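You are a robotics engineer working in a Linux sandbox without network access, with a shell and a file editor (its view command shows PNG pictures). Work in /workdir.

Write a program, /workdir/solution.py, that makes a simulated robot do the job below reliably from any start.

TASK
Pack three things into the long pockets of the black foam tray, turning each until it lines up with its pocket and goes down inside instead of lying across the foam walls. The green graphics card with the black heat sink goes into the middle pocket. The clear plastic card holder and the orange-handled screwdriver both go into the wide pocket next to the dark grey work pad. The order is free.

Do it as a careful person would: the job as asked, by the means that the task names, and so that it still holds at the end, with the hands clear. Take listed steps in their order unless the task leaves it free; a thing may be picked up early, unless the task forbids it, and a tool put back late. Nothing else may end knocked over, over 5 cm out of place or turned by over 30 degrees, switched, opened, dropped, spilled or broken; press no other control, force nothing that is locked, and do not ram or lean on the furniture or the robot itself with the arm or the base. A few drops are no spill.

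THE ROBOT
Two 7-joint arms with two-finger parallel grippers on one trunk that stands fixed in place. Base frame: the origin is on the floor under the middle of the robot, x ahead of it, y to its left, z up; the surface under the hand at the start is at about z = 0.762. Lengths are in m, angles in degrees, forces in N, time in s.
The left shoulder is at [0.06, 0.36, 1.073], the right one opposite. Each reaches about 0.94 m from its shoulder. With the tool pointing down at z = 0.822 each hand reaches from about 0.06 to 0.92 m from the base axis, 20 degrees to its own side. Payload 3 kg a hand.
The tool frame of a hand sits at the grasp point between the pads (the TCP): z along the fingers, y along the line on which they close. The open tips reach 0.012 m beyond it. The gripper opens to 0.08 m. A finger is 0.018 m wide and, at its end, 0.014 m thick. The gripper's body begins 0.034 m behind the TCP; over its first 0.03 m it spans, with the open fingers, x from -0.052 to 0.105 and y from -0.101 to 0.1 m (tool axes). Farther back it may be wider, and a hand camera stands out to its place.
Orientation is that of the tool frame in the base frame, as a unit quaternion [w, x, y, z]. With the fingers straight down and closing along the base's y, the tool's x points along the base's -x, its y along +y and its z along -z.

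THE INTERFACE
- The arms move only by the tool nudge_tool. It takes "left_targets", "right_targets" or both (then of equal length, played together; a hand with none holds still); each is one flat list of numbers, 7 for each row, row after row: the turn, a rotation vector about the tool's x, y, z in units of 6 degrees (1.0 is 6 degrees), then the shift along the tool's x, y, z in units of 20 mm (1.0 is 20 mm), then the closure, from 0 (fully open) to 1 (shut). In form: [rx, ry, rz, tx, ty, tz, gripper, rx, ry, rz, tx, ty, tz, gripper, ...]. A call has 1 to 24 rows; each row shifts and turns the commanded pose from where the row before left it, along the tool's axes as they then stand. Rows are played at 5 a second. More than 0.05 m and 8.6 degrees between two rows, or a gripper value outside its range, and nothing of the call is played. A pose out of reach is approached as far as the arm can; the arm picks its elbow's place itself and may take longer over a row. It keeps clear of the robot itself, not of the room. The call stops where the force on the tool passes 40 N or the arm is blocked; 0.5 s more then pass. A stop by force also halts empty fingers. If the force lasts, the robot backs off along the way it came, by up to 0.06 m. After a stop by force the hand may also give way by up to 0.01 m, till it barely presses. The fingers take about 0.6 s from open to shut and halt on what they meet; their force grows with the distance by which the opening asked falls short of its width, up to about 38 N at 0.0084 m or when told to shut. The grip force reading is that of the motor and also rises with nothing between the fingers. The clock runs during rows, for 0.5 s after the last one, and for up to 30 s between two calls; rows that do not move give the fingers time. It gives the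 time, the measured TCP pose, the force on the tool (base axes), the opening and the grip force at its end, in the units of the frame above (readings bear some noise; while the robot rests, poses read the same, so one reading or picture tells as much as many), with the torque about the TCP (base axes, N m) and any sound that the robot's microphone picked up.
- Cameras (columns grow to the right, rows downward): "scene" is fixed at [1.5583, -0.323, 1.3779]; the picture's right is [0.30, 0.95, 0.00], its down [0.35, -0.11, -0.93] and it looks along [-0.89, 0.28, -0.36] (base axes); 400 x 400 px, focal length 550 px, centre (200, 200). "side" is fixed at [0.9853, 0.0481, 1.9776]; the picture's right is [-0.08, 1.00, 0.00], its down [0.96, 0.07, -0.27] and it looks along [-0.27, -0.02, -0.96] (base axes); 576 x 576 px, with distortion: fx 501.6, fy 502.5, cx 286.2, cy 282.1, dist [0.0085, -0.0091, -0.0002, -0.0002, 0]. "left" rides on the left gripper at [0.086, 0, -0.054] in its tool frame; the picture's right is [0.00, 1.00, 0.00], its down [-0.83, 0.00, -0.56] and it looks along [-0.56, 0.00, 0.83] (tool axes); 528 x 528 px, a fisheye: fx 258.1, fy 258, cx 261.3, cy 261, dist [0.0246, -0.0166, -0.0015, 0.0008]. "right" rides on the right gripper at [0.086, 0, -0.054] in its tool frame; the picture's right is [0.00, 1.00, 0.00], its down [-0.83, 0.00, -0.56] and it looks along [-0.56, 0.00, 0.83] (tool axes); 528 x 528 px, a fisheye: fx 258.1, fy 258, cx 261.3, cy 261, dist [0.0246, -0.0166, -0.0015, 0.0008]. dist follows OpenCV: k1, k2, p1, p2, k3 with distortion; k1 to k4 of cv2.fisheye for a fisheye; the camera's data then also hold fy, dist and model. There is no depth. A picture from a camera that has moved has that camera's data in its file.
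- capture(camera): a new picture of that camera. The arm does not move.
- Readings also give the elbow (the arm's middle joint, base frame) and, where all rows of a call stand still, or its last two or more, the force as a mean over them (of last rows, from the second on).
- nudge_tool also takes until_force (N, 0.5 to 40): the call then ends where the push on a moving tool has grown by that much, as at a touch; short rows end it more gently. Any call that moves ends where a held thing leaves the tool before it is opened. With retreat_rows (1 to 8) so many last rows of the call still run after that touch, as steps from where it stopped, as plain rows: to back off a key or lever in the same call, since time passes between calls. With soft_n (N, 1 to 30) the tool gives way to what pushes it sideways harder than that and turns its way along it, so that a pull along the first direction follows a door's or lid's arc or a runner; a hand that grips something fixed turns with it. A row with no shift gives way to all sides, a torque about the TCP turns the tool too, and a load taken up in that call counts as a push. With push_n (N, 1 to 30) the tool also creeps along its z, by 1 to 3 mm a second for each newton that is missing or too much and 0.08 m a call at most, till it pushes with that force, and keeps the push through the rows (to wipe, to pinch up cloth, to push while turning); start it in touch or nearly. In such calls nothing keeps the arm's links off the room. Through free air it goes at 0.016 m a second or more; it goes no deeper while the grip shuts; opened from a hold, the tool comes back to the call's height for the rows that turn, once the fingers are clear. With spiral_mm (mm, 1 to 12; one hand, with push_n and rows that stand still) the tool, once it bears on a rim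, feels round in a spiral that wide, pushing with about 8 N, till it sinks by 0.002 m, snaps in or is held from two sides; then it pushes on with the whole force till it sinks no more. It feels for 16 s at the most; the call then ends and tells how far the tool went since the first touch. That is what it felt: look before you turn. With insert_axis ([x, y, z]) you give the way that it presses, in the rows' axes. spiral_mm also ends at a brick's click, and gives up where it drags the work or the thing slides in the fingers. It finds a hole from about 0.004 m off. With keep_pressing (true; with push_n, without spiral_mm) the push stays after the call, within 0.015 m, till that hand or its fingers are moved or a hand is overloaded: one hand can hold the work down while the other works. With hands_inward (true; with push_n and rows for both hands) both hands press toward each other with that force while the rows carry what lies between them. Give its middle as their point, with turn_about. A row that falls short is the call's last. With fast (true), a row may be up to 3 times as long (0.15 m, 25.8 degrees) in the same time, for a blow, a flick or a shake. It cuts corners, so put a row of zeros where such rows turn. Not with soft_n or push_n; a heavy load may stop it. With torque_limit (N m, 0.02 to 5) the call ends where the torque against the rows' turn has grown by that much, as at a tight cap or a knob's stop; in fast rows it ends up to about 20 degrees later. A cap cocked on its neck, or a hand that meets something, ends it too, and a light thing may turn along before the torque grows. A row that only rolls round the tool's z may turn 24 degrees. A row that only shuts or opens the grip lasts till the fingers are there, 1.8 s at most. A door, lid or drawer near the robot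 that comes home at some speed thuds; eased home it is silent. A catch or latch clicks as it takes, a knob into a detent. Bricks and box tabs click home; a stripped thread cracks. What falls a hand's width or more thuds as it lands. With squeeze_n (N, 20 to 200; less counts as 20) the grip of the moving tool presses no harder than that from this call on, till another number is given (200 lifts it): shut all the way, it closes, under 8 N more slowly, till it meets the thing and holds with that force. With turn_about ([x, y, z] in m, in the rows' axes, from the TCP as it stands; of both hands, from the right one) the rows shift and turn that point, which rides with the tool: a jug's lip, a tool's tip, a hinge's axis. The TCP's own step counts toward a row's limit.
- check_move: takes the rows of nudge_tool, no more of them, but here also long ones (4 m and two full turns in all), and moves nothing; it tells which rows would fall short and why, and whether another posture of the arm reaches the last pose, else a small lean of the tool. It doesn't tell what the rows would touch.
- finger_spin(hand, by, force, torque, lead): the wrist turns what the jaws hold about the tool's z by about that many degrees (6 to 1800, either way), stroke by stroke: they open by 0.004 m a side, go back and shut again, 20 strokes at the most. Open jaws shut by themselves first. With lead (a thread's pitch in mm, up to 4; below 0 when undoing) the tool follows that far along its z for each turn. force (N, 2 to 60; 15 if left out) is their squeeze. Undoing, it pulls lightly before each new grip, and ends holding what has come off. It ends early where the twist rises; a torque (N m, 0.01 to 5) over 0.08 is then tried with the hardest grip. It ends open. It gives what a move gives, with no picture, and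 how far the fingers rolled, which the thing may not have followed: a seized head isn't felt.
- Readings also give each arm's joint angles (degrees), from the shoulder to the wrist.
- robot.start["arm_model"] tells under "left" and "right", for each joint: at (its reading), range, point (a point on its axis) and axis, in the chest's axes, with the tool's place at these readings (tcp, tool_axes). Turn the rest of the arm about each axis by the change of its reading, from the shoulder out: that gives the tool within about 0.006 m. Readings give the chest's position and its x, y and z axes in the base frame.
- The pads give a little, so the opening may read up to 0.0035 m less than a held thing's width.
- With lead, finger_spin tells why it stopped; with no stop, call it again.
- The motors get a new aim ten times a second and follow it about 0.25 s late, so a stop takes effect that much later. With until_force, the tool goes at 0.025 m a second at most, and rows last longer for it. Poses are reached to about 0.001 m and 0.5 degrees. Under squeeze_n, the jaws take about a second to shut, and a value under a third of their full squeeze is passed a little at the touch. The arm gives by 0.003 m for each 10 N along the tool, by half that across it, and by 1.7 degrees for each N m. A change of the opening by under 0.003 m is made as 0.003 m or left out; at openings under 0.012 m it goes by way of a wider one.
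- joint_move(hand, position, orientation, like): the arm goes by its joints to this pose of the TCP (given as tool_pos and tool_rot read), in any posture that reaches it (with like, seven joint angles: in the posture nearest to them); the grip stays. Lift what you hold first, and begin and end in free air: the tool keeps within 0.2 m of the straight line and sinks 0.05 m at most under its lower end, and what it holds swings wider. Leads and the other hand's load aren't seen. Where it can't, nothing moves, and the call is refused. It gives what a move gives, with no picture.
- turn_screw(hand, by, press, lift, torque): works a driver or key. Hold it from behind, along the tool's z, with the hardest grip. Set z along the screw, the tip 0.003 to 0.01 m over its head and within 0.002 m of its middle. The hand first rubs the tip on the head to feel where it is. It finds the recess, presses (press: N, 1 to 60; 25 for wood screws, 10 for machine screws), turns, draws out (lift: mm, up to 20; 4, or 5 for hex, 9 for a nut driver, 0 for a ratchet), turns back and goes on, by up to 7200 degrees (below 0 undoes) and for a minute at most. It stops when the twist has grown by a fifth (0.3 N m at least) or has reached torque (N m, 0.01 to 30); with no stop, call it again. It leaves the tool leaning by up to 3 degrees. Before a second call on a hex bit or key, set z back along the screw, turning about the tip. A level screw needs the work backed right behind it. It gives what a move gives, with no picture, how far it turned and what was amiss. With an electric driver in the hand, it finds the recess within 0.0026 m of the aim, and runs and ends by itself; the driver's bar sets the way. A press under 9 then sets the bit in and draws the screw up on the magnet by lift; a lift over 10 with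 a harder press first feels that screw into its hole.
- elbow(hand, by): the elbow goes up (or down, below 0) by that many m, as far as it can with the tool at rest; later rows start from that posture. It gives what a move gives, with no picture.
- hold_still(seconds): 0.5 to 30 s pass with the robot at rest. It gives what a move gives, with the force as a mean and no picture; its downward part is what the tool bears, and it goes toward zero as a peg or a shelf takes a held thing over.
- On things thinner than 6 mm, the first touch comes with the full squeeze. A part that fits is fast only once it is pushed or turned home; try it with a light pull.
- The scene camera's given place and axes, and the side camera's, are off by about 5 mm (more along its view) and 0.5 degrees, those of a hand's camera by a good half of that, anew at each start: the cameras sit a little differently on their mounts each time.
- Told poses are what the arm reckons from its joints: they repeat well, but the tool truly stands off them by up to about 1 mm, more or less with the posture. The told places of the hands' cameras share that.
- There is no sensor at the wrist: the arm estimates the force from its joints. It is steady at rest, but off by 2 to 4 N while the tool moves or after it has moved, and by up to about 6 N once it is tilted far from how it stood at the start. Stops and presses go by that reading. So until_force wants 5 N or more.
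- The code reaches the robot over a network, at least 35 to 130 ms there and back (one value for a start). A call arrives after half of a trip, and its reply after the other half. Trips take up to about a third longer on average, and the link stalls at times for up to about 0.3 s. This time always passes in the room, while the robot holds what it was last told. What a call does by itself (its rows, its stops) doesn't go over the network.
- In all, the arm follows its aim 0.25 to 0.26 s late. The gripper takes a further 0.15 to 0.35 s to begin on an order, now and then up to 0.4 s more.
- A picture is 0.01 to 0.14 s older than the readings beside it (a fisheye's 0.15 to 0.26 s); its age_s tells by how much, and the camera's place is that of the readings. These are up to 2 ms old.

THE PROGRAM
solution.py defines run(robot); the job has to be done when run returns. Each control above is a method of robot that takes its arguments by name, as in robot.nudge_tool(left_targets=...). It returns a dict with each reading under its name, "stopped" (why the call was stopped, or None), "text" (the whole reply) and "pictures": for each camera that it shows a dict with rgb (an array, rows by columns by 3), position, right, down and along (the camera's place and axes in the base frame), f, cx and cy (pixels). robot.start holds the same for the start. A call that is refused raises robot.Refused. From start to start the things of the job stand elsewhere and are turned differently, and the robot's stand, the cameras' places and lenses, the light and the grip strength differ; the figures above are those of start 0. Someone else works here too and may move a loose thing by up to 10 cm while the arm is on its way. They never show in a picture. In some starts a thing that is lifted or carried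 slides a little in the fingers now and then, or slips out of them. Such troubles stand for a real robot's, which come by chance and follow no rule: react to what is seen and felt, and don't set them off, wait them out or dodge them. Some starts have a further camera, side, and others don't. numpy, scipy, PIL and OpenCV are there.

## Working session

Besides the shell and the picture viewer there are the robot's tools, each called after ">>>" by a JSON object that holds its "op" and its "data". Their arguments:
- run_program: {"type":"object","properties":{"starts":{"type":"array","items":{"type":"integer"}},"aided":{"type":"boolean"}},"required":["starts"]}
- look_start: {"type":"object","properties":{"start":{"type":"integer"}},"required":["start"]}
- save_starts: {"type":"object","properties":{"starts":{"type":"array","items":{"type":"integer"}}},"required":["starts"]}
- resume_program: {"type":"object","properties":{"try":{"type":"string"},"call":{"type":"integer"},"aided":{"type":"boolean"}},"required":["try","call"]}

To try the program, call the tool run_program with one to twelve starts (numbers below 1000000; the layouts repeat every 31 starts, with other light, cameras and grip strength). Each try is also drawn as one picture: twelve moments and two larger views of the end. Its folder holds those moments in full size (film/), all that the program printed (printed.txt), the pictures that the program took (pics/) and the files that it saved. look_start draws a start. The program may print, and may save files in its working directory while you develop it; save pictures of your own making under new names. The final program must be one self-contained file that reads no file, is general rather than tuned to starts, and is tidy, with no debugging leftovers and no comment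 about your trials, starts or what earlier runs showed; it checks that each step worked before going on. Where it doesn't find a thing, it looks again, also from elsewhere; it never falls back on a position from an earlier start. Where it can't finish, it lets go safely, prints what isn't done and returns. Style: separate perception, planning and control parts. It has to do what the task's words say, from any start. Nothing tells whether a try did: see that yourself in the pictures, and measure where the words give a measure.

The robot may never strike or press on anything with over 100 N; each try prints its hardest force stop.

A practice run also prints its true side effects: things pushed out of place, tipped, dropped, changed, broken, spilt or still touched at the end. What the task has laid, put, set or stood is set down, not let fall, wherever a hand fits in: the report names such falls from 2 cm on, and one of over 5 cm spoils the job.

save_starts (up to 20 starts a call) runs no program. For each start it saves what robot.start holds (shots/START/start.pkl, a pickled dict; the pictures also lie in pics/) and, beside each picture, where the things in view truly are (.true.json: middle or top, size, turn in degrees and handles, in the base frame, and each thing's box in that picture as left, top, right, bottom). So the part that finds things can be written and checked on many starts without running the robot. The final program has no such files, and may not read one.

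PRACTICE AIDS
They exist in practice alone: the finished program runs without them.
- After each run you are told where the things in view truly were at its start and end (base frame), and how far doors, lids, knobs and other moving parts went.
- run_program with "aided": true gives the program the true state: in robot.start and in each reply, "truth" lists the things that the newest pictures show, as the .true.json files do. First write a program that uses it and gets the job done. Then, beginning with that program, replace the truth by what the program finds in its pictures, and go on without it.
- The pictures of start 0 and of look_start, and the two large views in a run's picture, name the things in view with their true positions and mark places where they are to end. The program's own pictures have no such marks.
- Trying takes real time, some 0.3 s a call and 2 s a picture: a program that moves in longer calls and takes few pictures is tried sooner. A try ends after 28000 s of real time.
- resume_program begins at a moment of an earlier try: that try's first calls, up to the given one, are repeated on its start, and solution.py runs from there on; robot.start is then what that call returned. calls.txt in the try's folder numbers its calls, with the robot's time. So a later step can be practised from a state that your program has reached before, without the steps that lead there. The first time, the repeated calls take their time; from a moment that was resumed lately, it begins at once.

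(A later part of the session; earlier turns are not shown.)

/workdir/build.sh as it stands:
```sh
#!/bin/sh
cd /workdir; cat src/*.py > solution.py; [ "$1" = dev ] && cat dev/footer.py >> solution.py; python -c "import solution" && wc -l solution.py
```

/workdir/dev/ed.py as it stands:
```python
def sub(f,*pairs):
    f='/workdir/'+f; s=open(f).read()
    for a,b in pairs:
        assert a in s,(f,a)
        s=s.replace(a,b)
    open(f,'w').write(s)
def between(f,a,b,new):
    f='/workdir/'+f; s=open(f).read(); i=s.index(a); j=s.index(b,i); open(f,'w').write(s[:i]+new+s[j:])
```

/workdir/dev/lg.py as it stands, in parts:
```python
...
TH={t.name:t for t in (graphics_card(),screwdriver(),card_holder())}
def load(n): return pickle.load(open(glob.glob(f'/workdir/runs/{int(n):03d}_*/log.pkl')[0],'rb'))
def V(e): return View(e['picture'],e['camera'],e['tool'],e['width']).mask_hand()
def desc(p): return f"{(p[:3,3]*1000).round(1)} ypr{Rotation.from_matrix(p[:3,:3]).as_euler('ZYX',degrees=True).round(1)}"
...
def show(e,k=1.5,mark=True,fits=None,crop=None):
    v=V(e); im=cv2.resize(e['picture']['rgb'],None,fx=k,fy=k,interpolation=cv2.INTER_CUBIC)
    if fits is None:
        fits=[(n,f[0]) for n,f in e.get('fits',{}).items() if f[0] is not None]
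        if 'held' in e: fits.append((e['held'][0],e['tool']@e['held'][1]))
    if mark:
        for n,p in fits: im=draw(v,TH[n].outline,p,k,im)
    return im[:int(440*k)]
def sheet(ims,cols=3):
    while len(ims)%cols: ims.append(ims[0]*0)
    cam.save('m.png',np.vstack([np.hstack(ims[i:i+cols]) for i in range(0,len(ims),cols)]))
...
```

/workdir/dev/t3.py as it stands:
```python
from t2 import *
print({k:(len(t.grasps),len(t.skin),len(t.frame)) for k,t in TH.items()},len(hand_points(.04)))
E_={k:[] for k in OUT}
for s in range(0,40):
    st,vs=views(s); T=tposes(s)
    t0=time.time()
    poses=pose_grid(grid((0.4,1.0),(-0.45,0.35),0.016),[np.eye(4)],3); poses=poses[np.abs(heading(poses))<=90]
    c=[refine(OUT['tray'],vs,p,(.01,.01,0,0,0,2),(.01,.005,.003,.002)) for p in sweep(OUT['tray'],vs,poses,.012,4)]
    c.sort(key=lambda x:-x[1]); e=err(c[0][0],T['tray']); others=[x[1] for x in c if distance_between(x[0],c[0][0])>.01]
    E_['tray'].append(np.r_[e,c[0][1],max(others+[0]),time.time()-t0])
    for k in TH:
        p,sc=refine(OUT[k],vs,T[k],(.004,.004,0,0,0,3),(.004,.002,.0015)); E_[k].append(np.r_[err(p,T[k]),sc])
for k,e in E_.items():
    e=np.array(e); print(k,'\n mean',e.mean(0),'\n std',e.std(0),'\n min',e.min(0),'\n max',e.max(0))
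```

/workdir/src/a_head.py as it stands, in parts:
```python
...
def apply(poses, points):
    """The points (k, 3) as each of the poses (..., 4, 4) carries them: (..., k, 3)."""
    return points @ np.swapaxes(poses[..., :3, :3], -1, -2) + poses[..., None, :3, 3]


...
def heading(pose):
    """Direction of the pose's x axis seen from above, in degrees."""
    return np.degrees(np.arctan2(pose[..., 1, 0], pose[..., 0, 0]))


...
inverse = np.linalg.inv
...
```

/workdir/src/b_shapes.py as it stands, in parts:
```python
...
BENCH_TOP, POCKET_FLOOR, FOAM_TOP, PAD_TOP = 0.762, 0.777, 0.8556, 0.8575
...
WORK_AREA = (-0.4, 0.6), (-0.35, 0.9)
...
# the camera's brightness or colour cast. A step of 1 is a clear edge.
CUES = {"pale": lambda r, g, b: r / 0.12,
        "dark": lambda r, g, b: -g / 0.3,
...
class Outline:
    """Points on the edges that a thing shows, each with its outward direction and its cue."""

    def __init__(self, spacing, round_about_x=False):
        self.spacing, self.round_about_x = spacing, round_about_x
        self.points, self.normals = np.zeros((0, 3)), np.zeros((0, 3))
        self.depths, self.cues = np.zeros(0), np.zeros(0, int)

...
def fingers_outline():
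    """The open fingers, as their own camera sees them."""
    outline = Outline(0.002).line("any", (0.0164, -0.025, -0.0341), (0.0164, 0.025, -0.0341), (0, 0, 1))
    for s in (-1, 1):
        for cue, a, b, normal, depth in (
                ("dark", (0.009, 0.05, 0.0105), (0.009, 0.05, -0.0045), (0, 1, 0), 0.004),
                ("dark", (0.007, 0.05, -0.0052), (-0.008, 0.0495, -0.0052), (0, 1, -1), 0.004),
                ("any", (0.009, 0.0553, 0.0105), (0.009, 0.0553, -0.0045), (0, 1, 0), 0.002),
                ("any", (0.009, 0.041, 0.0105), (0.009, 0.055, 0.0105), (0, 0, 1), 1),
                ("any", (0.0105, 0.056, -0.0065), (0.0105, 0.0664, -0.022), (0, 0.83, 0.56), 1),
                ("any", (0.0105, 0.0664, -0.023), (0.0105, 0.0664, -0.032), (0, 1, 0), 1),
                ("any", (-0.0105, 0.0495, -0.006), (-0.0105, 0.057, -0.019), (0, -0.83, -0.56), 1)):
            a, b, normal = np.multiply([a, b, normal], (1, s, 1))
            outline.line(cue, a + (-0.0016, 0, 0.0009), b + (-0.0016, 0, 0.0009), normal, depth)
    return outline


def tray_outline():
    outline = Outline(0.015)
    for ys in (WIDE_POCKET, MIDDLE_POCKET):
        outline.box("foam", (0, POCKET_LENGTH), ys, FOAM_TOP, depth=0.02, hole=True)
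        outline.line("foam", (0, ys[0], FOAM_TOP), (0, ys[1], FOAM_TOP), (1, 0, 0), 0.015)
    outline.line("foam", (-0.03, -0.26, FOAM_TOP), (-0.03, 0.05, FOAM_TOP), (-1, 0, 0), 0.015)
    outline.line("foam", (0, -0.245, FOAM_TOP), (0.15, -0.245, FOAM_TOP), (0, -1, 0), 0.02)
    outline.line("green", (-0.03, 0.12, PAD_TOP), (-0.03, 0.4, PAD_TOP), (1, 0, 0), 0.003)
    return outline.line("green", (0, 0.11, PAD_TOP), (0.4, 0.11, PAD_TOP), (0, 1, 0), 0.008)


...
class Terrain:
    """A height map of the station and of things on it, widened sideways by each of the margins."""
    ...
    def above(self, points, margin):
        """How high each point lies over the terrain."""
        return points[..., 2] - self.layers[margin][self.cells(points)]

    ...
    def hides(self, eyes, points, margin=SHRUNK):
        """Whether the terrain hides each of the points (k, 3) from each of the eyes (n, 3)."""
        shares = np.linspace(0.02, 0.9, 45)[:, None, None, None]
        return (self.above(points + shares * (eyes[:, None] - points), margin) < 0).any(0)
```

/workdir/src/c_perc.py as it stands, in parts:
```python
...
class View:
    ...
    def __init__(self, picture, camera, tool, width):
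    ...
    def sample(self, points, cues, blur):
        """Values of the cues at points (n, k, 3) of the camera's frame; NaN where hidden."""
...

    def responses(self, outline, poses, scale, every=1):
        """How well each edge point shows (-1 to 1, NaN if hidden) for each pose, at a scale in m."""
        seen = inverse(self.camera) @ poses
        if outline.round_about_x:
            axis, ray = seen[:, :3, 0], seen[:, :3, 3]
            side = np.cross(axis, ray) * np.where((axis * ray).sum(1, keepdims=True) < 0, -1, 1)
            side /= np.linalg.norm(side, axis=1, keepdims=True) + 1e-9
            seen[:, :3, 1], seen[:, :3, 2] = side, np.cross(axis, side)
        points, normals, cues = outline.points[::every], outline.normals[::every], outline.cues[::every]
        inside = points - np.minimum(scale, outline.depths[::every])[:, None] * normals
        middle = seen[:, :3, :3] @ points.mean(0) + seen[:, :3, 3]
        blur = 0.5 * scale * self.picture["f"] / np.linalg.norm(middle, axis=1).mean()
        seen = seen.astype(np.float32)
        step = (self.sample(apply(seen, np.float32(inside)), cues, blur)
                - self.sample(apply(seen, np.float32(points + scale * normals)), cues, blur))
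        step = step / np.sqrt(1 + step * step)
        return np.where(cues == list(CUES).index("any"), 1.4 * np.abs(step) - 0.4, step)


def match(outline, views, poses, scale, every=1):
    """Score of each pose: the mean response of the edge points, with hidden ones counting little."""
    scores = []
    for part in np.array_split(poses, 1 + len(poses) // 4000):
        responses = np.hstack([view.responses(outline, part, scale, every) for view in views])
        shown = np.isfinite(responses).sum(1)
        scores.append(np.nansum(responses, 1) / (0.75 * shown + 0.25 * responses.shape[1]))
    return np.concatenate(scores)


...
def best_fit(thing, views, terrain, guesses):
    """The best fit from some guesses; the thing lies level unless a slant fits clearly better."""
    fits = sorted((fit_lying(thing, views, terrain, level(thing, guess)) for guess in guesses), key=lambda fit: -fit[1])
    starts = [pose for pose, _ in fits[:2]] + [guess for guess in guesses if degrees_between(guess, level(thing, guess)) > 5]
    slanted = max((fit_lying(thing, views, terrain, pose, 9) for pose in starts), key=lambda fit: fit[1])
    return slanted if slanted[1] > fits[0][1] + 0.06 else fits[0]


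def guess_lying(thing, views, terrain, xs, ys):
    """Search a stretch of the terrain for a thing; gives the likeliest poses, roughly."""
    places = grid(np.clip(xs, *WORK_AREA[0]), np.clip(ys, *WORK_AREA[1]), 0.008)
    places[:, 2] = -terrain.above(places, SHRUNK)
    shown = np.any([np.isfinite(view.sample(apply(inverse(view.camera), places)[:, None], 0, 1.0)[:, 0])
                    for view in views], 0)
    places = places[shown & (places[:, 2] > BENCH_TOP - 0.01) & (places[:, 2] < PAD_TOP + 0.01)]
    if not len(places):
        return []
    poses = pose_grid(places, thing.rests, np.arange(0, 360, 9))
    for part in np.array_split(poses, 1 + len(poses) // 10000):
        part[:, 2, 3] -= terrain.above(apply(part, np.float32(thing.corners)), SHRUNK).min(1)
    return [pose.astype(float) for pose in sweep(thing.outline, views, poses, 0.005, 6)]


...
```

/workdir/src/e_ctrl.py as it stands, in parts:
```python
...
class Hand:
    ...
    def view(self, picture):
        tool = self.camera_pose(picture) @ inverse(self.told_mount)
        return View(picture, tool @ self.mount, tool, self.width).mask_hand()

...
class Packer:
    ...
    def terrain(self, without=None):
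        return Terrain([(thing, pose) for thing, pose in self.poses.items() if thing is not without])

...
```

View /workdir/dev/m.png

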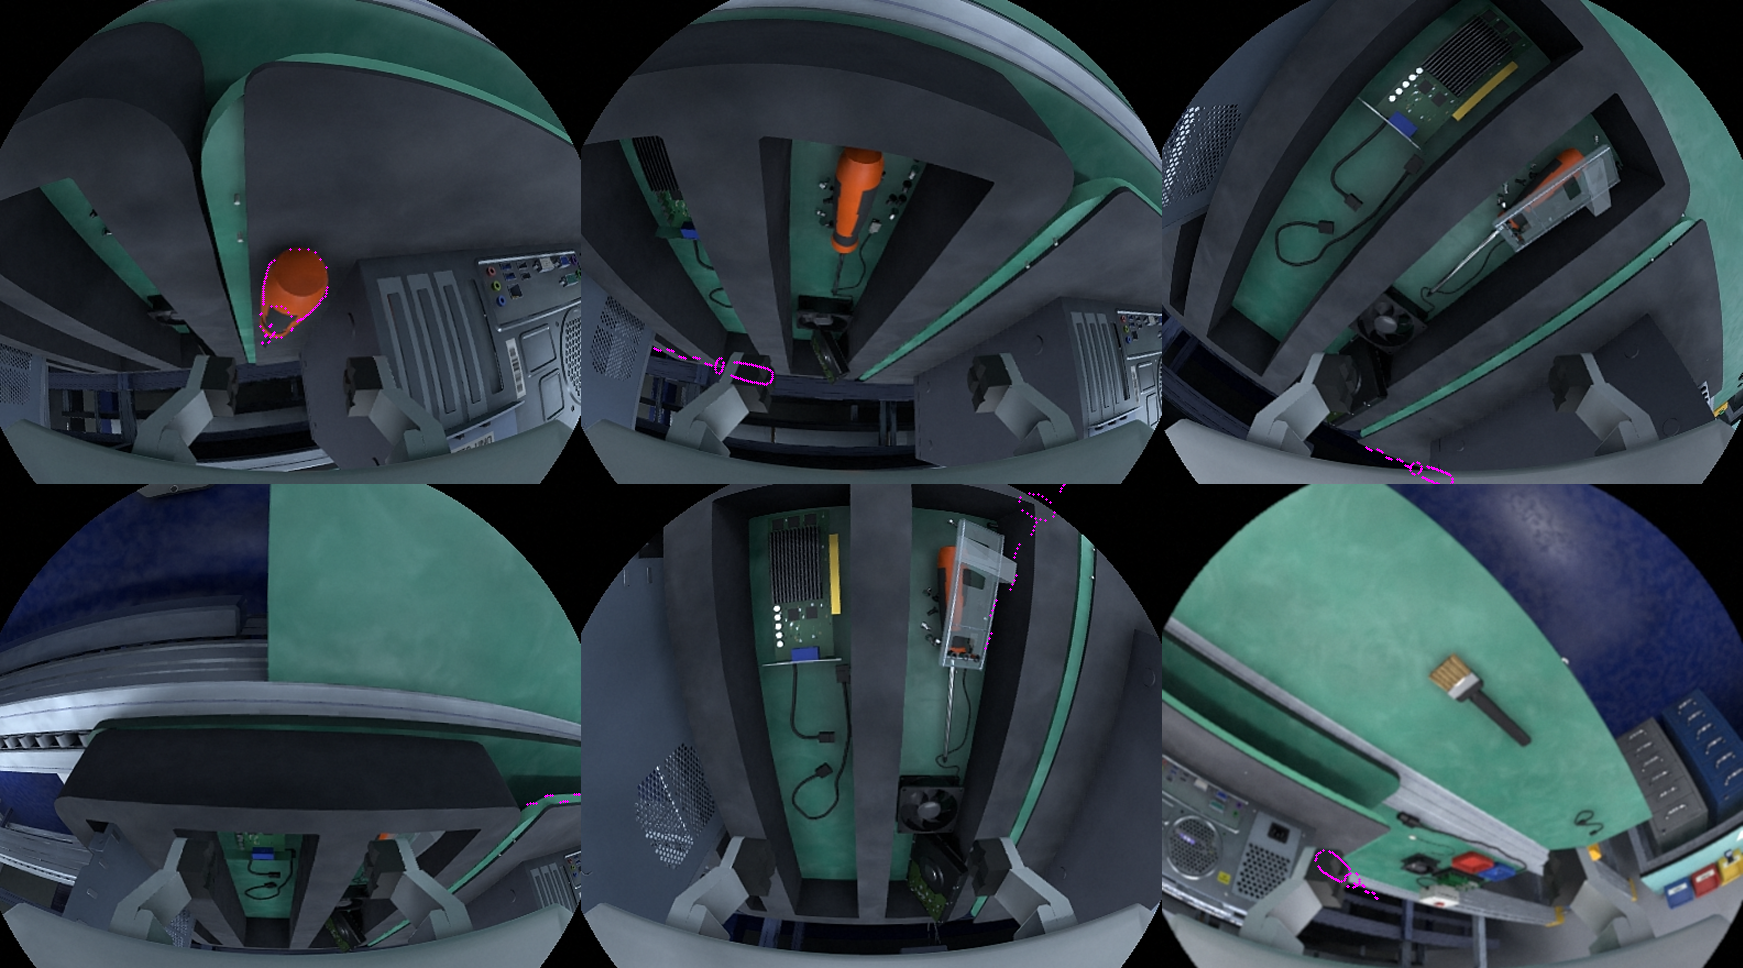

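```bash
cd /workdir/dev; python - <<'E'
from ed import *
sub('src/b_shapes.py',
('''    def __init__(self, spacing, round_about_x=False):
        self.spacing, self.round_about_x = spacing, round_about_x
''','''    def __init__(self, spacing, round_about_x=False, share_needed=0.85):
        self.spacing, self.round_about_x, self.share_needed = spacing, round_about_x, share_needed
'''),
('Outline(0.002).line','Outline(0.002, share_needed=0).line'),
('Outline(0.015)','Outline(0.015, share_needed=0)'))
sub('src/c_perc.py',
('''        scores.append(np.nansum(responses, 1) / (0.75 * shown + 0.25 * responses.shape[1]))
''','''        total = responses.shape[1]
        scores.append(np.nansum(responses, 1) / np.maximum(0.75 * shown + 0.25 * total, outline.share_needed * total / len(views)))
'''))
E
cat > s3.py <<'E'
from lg import *
L=load(sys.argv[1]); ter=Terrain()
for i,e in enumerate(L):
    if e['gripped']: continue
    v=V(e); out=[]
    for n,th in TH.items():
        g=guess_lying(th,[v],ter,*WORK_AREA); p,sc=best_fit(th,[v],ter,g) if g else (np.eye(4),0)
        out.append(f"{n[:5]} {(p[:3,3]*1000).round().astype(int)} {heading(p):.0f} {sc:.2f}".ljust(38))
    print(i,*out,flush=True)
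E
python s3.py 6
```

```text
0 graph [332  20 856] 3 0.35             screw [109 132 874] -3 0.87            card  [ 93 124 864] 3 0.60            
1 graph [-207  107  763] 0 0.56          screw [-306  501  778] -95 0.24        card  [-269  300  761] -139 0.62      
2 graph [-207  107  763] 0 0.58          screw [-335  503  778] -88 0.25        card  [-270  301  761] -139 0.68      
5 graph [  90 -143  776] 180 0.38        screw [ 199 -107  793] -178 0.23       card  [ -30 -317  856] -175 0.44      
6 graph [242  82 858] -1 0.28            screw [108 131 873] -3 0.67            card  [607 494 856] -58 0.54          
7 graph [287  84 862] 174 0.42           screw [108 129 877] -6 0.62            card  [629 459 765] -65 0.52          
8 graph [ 490 -338  855] 143 0.41        screw [109 129 873] -6 0.63            card  [496 599 899] -59 0.55          
9 graph [324  54 856] -172 0.34          screw [109 133 873] -2 0.73            card  [173  82 858] -91 0.38          
10 graph [325  73 857] 171 0.31           screw [ 93 139 877] -175 0.64          card  [622 455 813] -62 0.52          
11 graph [ 475 -323  856] 144 0.44        screw [108 129 873] -5 0.63            card  [511 612 900] -60 0.53          
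12 graph [259  78 855] -180 0.41          screw [106 130 874] -3 0.61            card  [632 559 764] -54 0.56          
15 graph [ 71  17 856] 0 0.35             screw [110   4 783] 2 0.53             card  [210 624 905] 155 0.63          
16 graph [-80 351 766] -86 0.18           screw [-67 280 778] 88 0.24            card  [-273  304  763] -139 0.72      
19 graph [  86 -146  778] -180 0.50       screw [ 98  10 793] 12 0.33            card  [ 89   5 794] -6 0.58           
20 graph [  81 -147  776] -179 0.70       screw [ 96   4 794] 3 0.37             card  [ 87   6 794] -1 0.58           
21 graph [213 -24 856] -179 0.37          screw [416 -94 865] -179 0.27          card  [139 -59 856] 85 0.38           
22 graph [  80 -145  776] -180 0.70       screw [ 521 -231  871] 84 0.28         card  [ 503 -211  860] -99 0.61       
23 graph [ 47 125 858] 179 0.28           screw [-316 -112  778] -2 0.26         card  [ 85   6 803] -5 0.70           
24 graph [  83 -147  776] -180 0.55       screw [-319  833  778] -92 0.28        card  [ 88   5 800] -5 0.87           
25 graph [ 601 -190  855] 160 0.48        screw [-115  908  911] -3 0.36         card  [ 99  -3 789] -4 0.68           
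26 graph [-60 -85 856] -90 0.38           screw [-15 699 921] 14 0.39            card  [507 316 993] -88 0.54          
27 graph [-73 655 900] 22 0.31            screw [-86 710 911] 21 0.29            card  [527 438 857] -94 0.42          
28 graph [-73 655 900] 23 0.31            screw [-85 712 911] 21 0.29            card  [526 440 858] -93 0.44          
29 graph [-73 656 900] 23 0.32            screw [-83 713 911] 21 0.30            card  [525 440 858] -93 0.43          
30 graph [-73 655 900] 23 0.32            screw [-82 713 911] 21 0.30            card  [525 440 858] -93 0.43          
31 graph [-73 655 900] 23 0.32            screw [-82 713 911] 21 0.30            card  [525 440 858] -93 0.43          
32 graph [-73 655 900] 23 0.31            screw [-85 712 911] 21 0.30            card  [526 440 858] -93 0.44          
33 graph [  81 -145  770] -180 0.73       screw [ 95  10 792] 0 0.32             card  [ 586 -247  860] -106 0.54      
```

```bash
cd /workdir/dev; cat > s2.py <<'E'
from lg import *
L=load(6); ter=Terrain()
th=TH['card holder']; ims=[]
for i in (0,5,15,22,26,33):
    v=V(L[i]); t0=time.time(); g=guess_lying(th,[v],ter,*WORK_AREA); p,sc=best_fit(th,[v],ter,g); print(i,desc(p),round(sc,2),round(time.time()-t0,1), np.linalg.norm(v.camera[:3,3]-p[:3,3]))
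    r=v.responses(th.outline,p[None],.0015)[0]; print(np.isfinite(r).sum(),len(r))
    ims.append(show(L[i],1.1,True,[('card holder',p)]))
sheet(ims)
E
python s2.py
```

```text
0 [ 92.7 123.7 863.5] ypr[ 3.3  4.3 -0.4] 0.61 1.0 0.31295320082230765
174 180
5 [ -29.5 -316.6  855.9] ypr[-174.9    0.     0. ] 0.44 0.4 0.2348675732259679
180 180
15 [212.  627.9 904.4] ypr[159.2  -4.   12. ] 0.63 0.8 0.7064810556483954
151 180
22 [ 505.9 -212.2  858.8] ypr[-99.8  -3.1  -9.6] 0.61 0.6 0.47878240240071684
141 180
26 [507.2 316.2 993.5] ypr[-88.4   0.    0. ] 0.53 1.2 0.7637013465954356
180 180
33 [ 585.9 -247.4  859.7] ypr[-106.1    6.1   -7.5] 0.54 1.0 0.5333078334331831
151 180
```

View /workdir/dev/m.png

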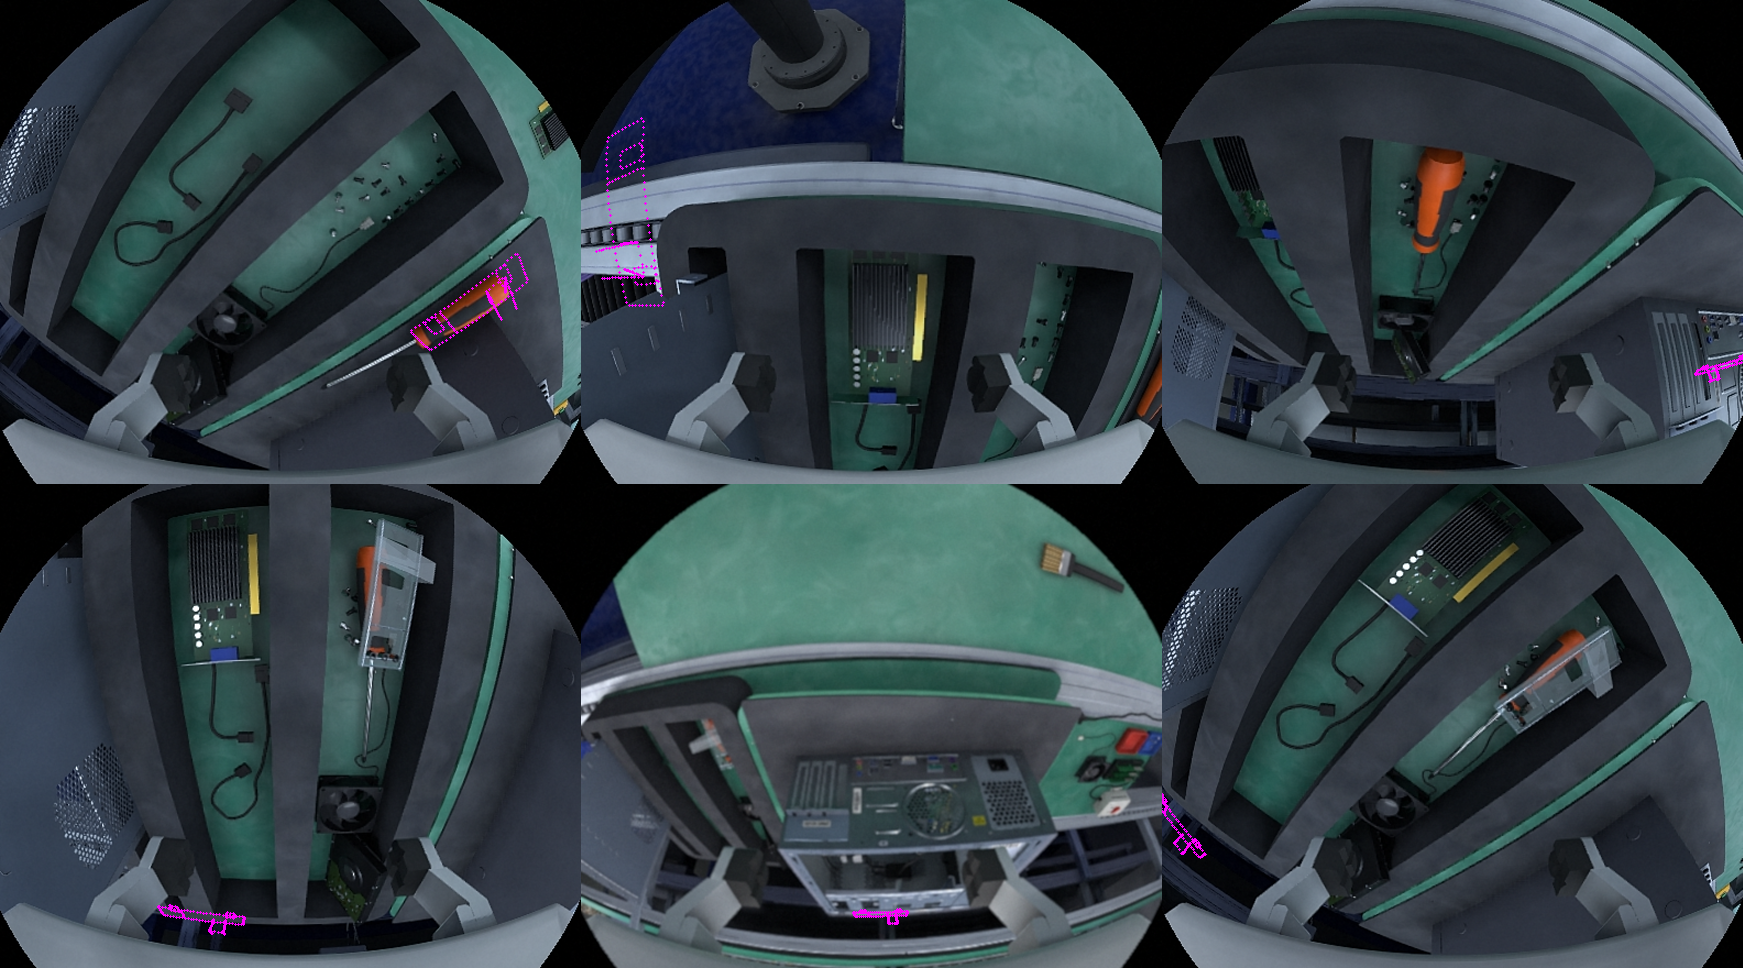

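```bash
cd /workdir/dev; python - <<'E'
from ed import *
sub('src/b_shapes.py',
('"pale": lambda r, g, b: r / 0.12','"pale": lambda r, g, b: np.minimum(r, b + 0.1) / 0.12'))
between('src/c_perc.py','    shown = np.any([np.isfinite(view.sample(','    if not len(places):',
'''    places = places[(places[:, 2] > BENCH_TOP - 0.01) & (places[:, 2] < PAD_TOP + 0.01)]
    places = places[np.any([view.commands(places + (0, 0, 0.02), terrain) for view in views], 0)]
''')
sub('src/c_perc.py',
('''    def responses(self, outline''','''    def commands(self, points, terrain):
        """Which of the points are in plain view: in the picture, unhidden, near and seen from above."""
        eye = self.camera[:3, 3]
        ranges = np.linalg.norm(eye - points, axis=1)
        plain = (ranges < 0.75) & (eye[2] - points[:, 2] > 0.45 * ranges)
        if plain.any():
            plain[plain] = (np.isfinite(self.sample(apply(inverse(self.camera), points[plain])[:, None], 0, 1.0)[:, 0])
                            & ~terrain.hides(eye[None], points[plain])[0])
        return plain

    def responses(self, outline'''))
E
grep -n "def between" -A5 ed.py; sed -n '/def guess_lying/,/return \[pose/p' ../src/c_perc.py; python s3.py 6; python t3.py | tail -30
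```

```text
7:def between(f,a,b,new):
8-    f='/workdir/'+f; s=open(f).read(); i=s.index(a); j=s.index(b,i); open(f,'w').write(s[:i]+new+s[j:])
def guess_lying(thing, views, terrain, xs, ys):
    """Search a stretch of the terrain for a thing; gives the likeliest poses, roughly."""
    places = grid(np.clip(xs, *WORK_AREA[0]), np.clip(ys, *WORK_AREA[1]), 0.008)
    places[:, 2] = -terrain.above(places, SHRUNK)
    places = places[(places[:, 2] > BENCH_TOP - 0.01) & (places[:, 2] < PAD_TOP + 0.01)]
    places = places[np.any([view.commands(places + (0, 0, 0.02), terrain) for view in views], 0)]
    if not len(places):
        return []
    poses = pose_grid(places, thing.rests, np.arange(0, 360, 9))
    for part in np.array_split(poses, 1 + len(poses) // 10000):
        part[:, 2, 3] -= terrain.above(apply(part, np.float32(thing.corners)), SHRUNK).min(1)
    return [pose.astype(float) for pose in sweep(thing.outline, views, poses, 0.005, 6)]
0 graph [332  20 856] 3 0.35             screw [109 132 874] -3 0.87            card  [ 538 -181  853] 82 0.51        
1 graph [-207  107  763] 0 0.56          screw [-161 -107  778] -177 0.23       card  [-287   66  762] 175 0.34       
2 graph [-207  107  763] 0 0.58          screw [-160 -106  778] -178 0.19       card  [-212  323  768] 39 0.49        
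5 graph [  90 -143  776] 180 0.38        screw [ 186 -106  793] -178 0.21       card  [ -15 -150  855] 4 0.42         
6 graph [ 42 126 871] 179 0.33           screw [ 77 137 879] -166 0.63          card  [ 21  59 857] 0 0.30            
7 graph [-45 108 849] -29 0.15           screw [-54 109 873] 2 0.15             card  [  6  94 856] -94 0.28          
8 graph [ 79 -18 856] -179 0.36          screw [109 129 873] -6 0.63            card  [210  83 857] -93 0.51          
9 graph [324  54 856] -172 0.34          screw [109 133 873] -2 0.73            card  [235  13 855] -109 0.32         
10 graph [-39 105 856] -122 0.06          screw [-26 131 874] -8 0.16            card  [-33 102 858] -117 0.22         
11 graph [399  -8 777] 1 0.36             screw [108 129 873] -5 0.63            card  [211  83 857] -94 0.51          
12 graph [ 49  77 856] 180 0.32           screw [ 70 -24 793] -3 0.15            card  [ 76 -49 869] -133 0.31         
15 graph [ 71  17 856] -0 0.35            screw [110   4 783] 2 0.53             card  [ 80 -23 859] 97 0.34           
16 graph [-80 421 766] -87 0.17           screw [-141  461  788] -55 0.24        card  [-273  304  763] -139 0.72      
19 graph [  86 -146  778] -180 0.50       screw [ 98  10 793] 12 0.33            card  [ 89   5 797] -6 0.66           
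20 graph [  81 -147  776] -179 0.70       screw [ 96   4 794] 3 0.37             card  [ 550 -185  847] 73 0.51        
21 graph [ -46 -315  777] -52 0.26        screw [-69 173 788] -81 0.24           card  [ 112 -118  861] -89 0.44       
22 graph [  80 -145  776] -180 0.70       screw [ 20 -38 859] 18 0.34            card  [525  -5 856] -81 0.46          
23 graph [ 47 125 858] 179 0.28           screw [-304 -112  778] -3 0.25         card  [ 86   5 803] -5 0.73           
24 graph [  83 -147  776] -180 0.55       screw [-322  376  778] 91 0.27         card  [ 89   5 799] -5 0.87           
25 graph [  87 -150  777] 179 0.41        screw [ 344  144 1050] -128 0.28       card  [100  -3 790] -3 0.79           
26 graph [-60 -85 856] -90 0.38           screw [-15 698 921] 14 0.39            card  [108 630 899] 127 0.46          
27 graph [-73 655 900] 22 0.31            screw [-83 712 911] 21 0.30            card  [-120  269  765] -178 0.31      
28 graph [-73 655 900] 23 0.31            screw [-85 712 911] 21 0.29            card  [-120  268  765] -178 0.31      
29 graph [-73 656 900] 23 0.32            screw [-83 713 911] 21 0.30            card  [-119  269  765] -176 0.31      
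30 graph [-73 655 900] 23 0.32            screw [-82 713 911] 21 0.30            card  [-120  268  765] -178 0.30      
31 graph [-73 655 900] 23 0.32            screw [-82 713 911] 21 0.30            card  [-119  271  765] -178 0.31      
32 graph [-73 655 900] 23 0.31            screw [-85 712 911] 21 0.30            card  [-121  270  765] -180 0.30      
33 graph [  81 -145  770] -180 0.73       screw [ 95  10 792] 0 0.32             card  [ 546 -186  849] 81 0.49        Traceback (most recent call last):
  File "/workdir/dev/t3.py", line 2, in <module>
    print({k:(len(t.grasps),len(t.skin),len(t.frame)) for k,t in TH.items()},len(hand_points(.04)))
                                            ^^^^^^^
AttributeError: 'Thing' object has no attribute 'frame'. Did you mean: 'name'?
```

```bash
cd /workdir; ./build.sh dev
```

```text
1456 solution.py
```

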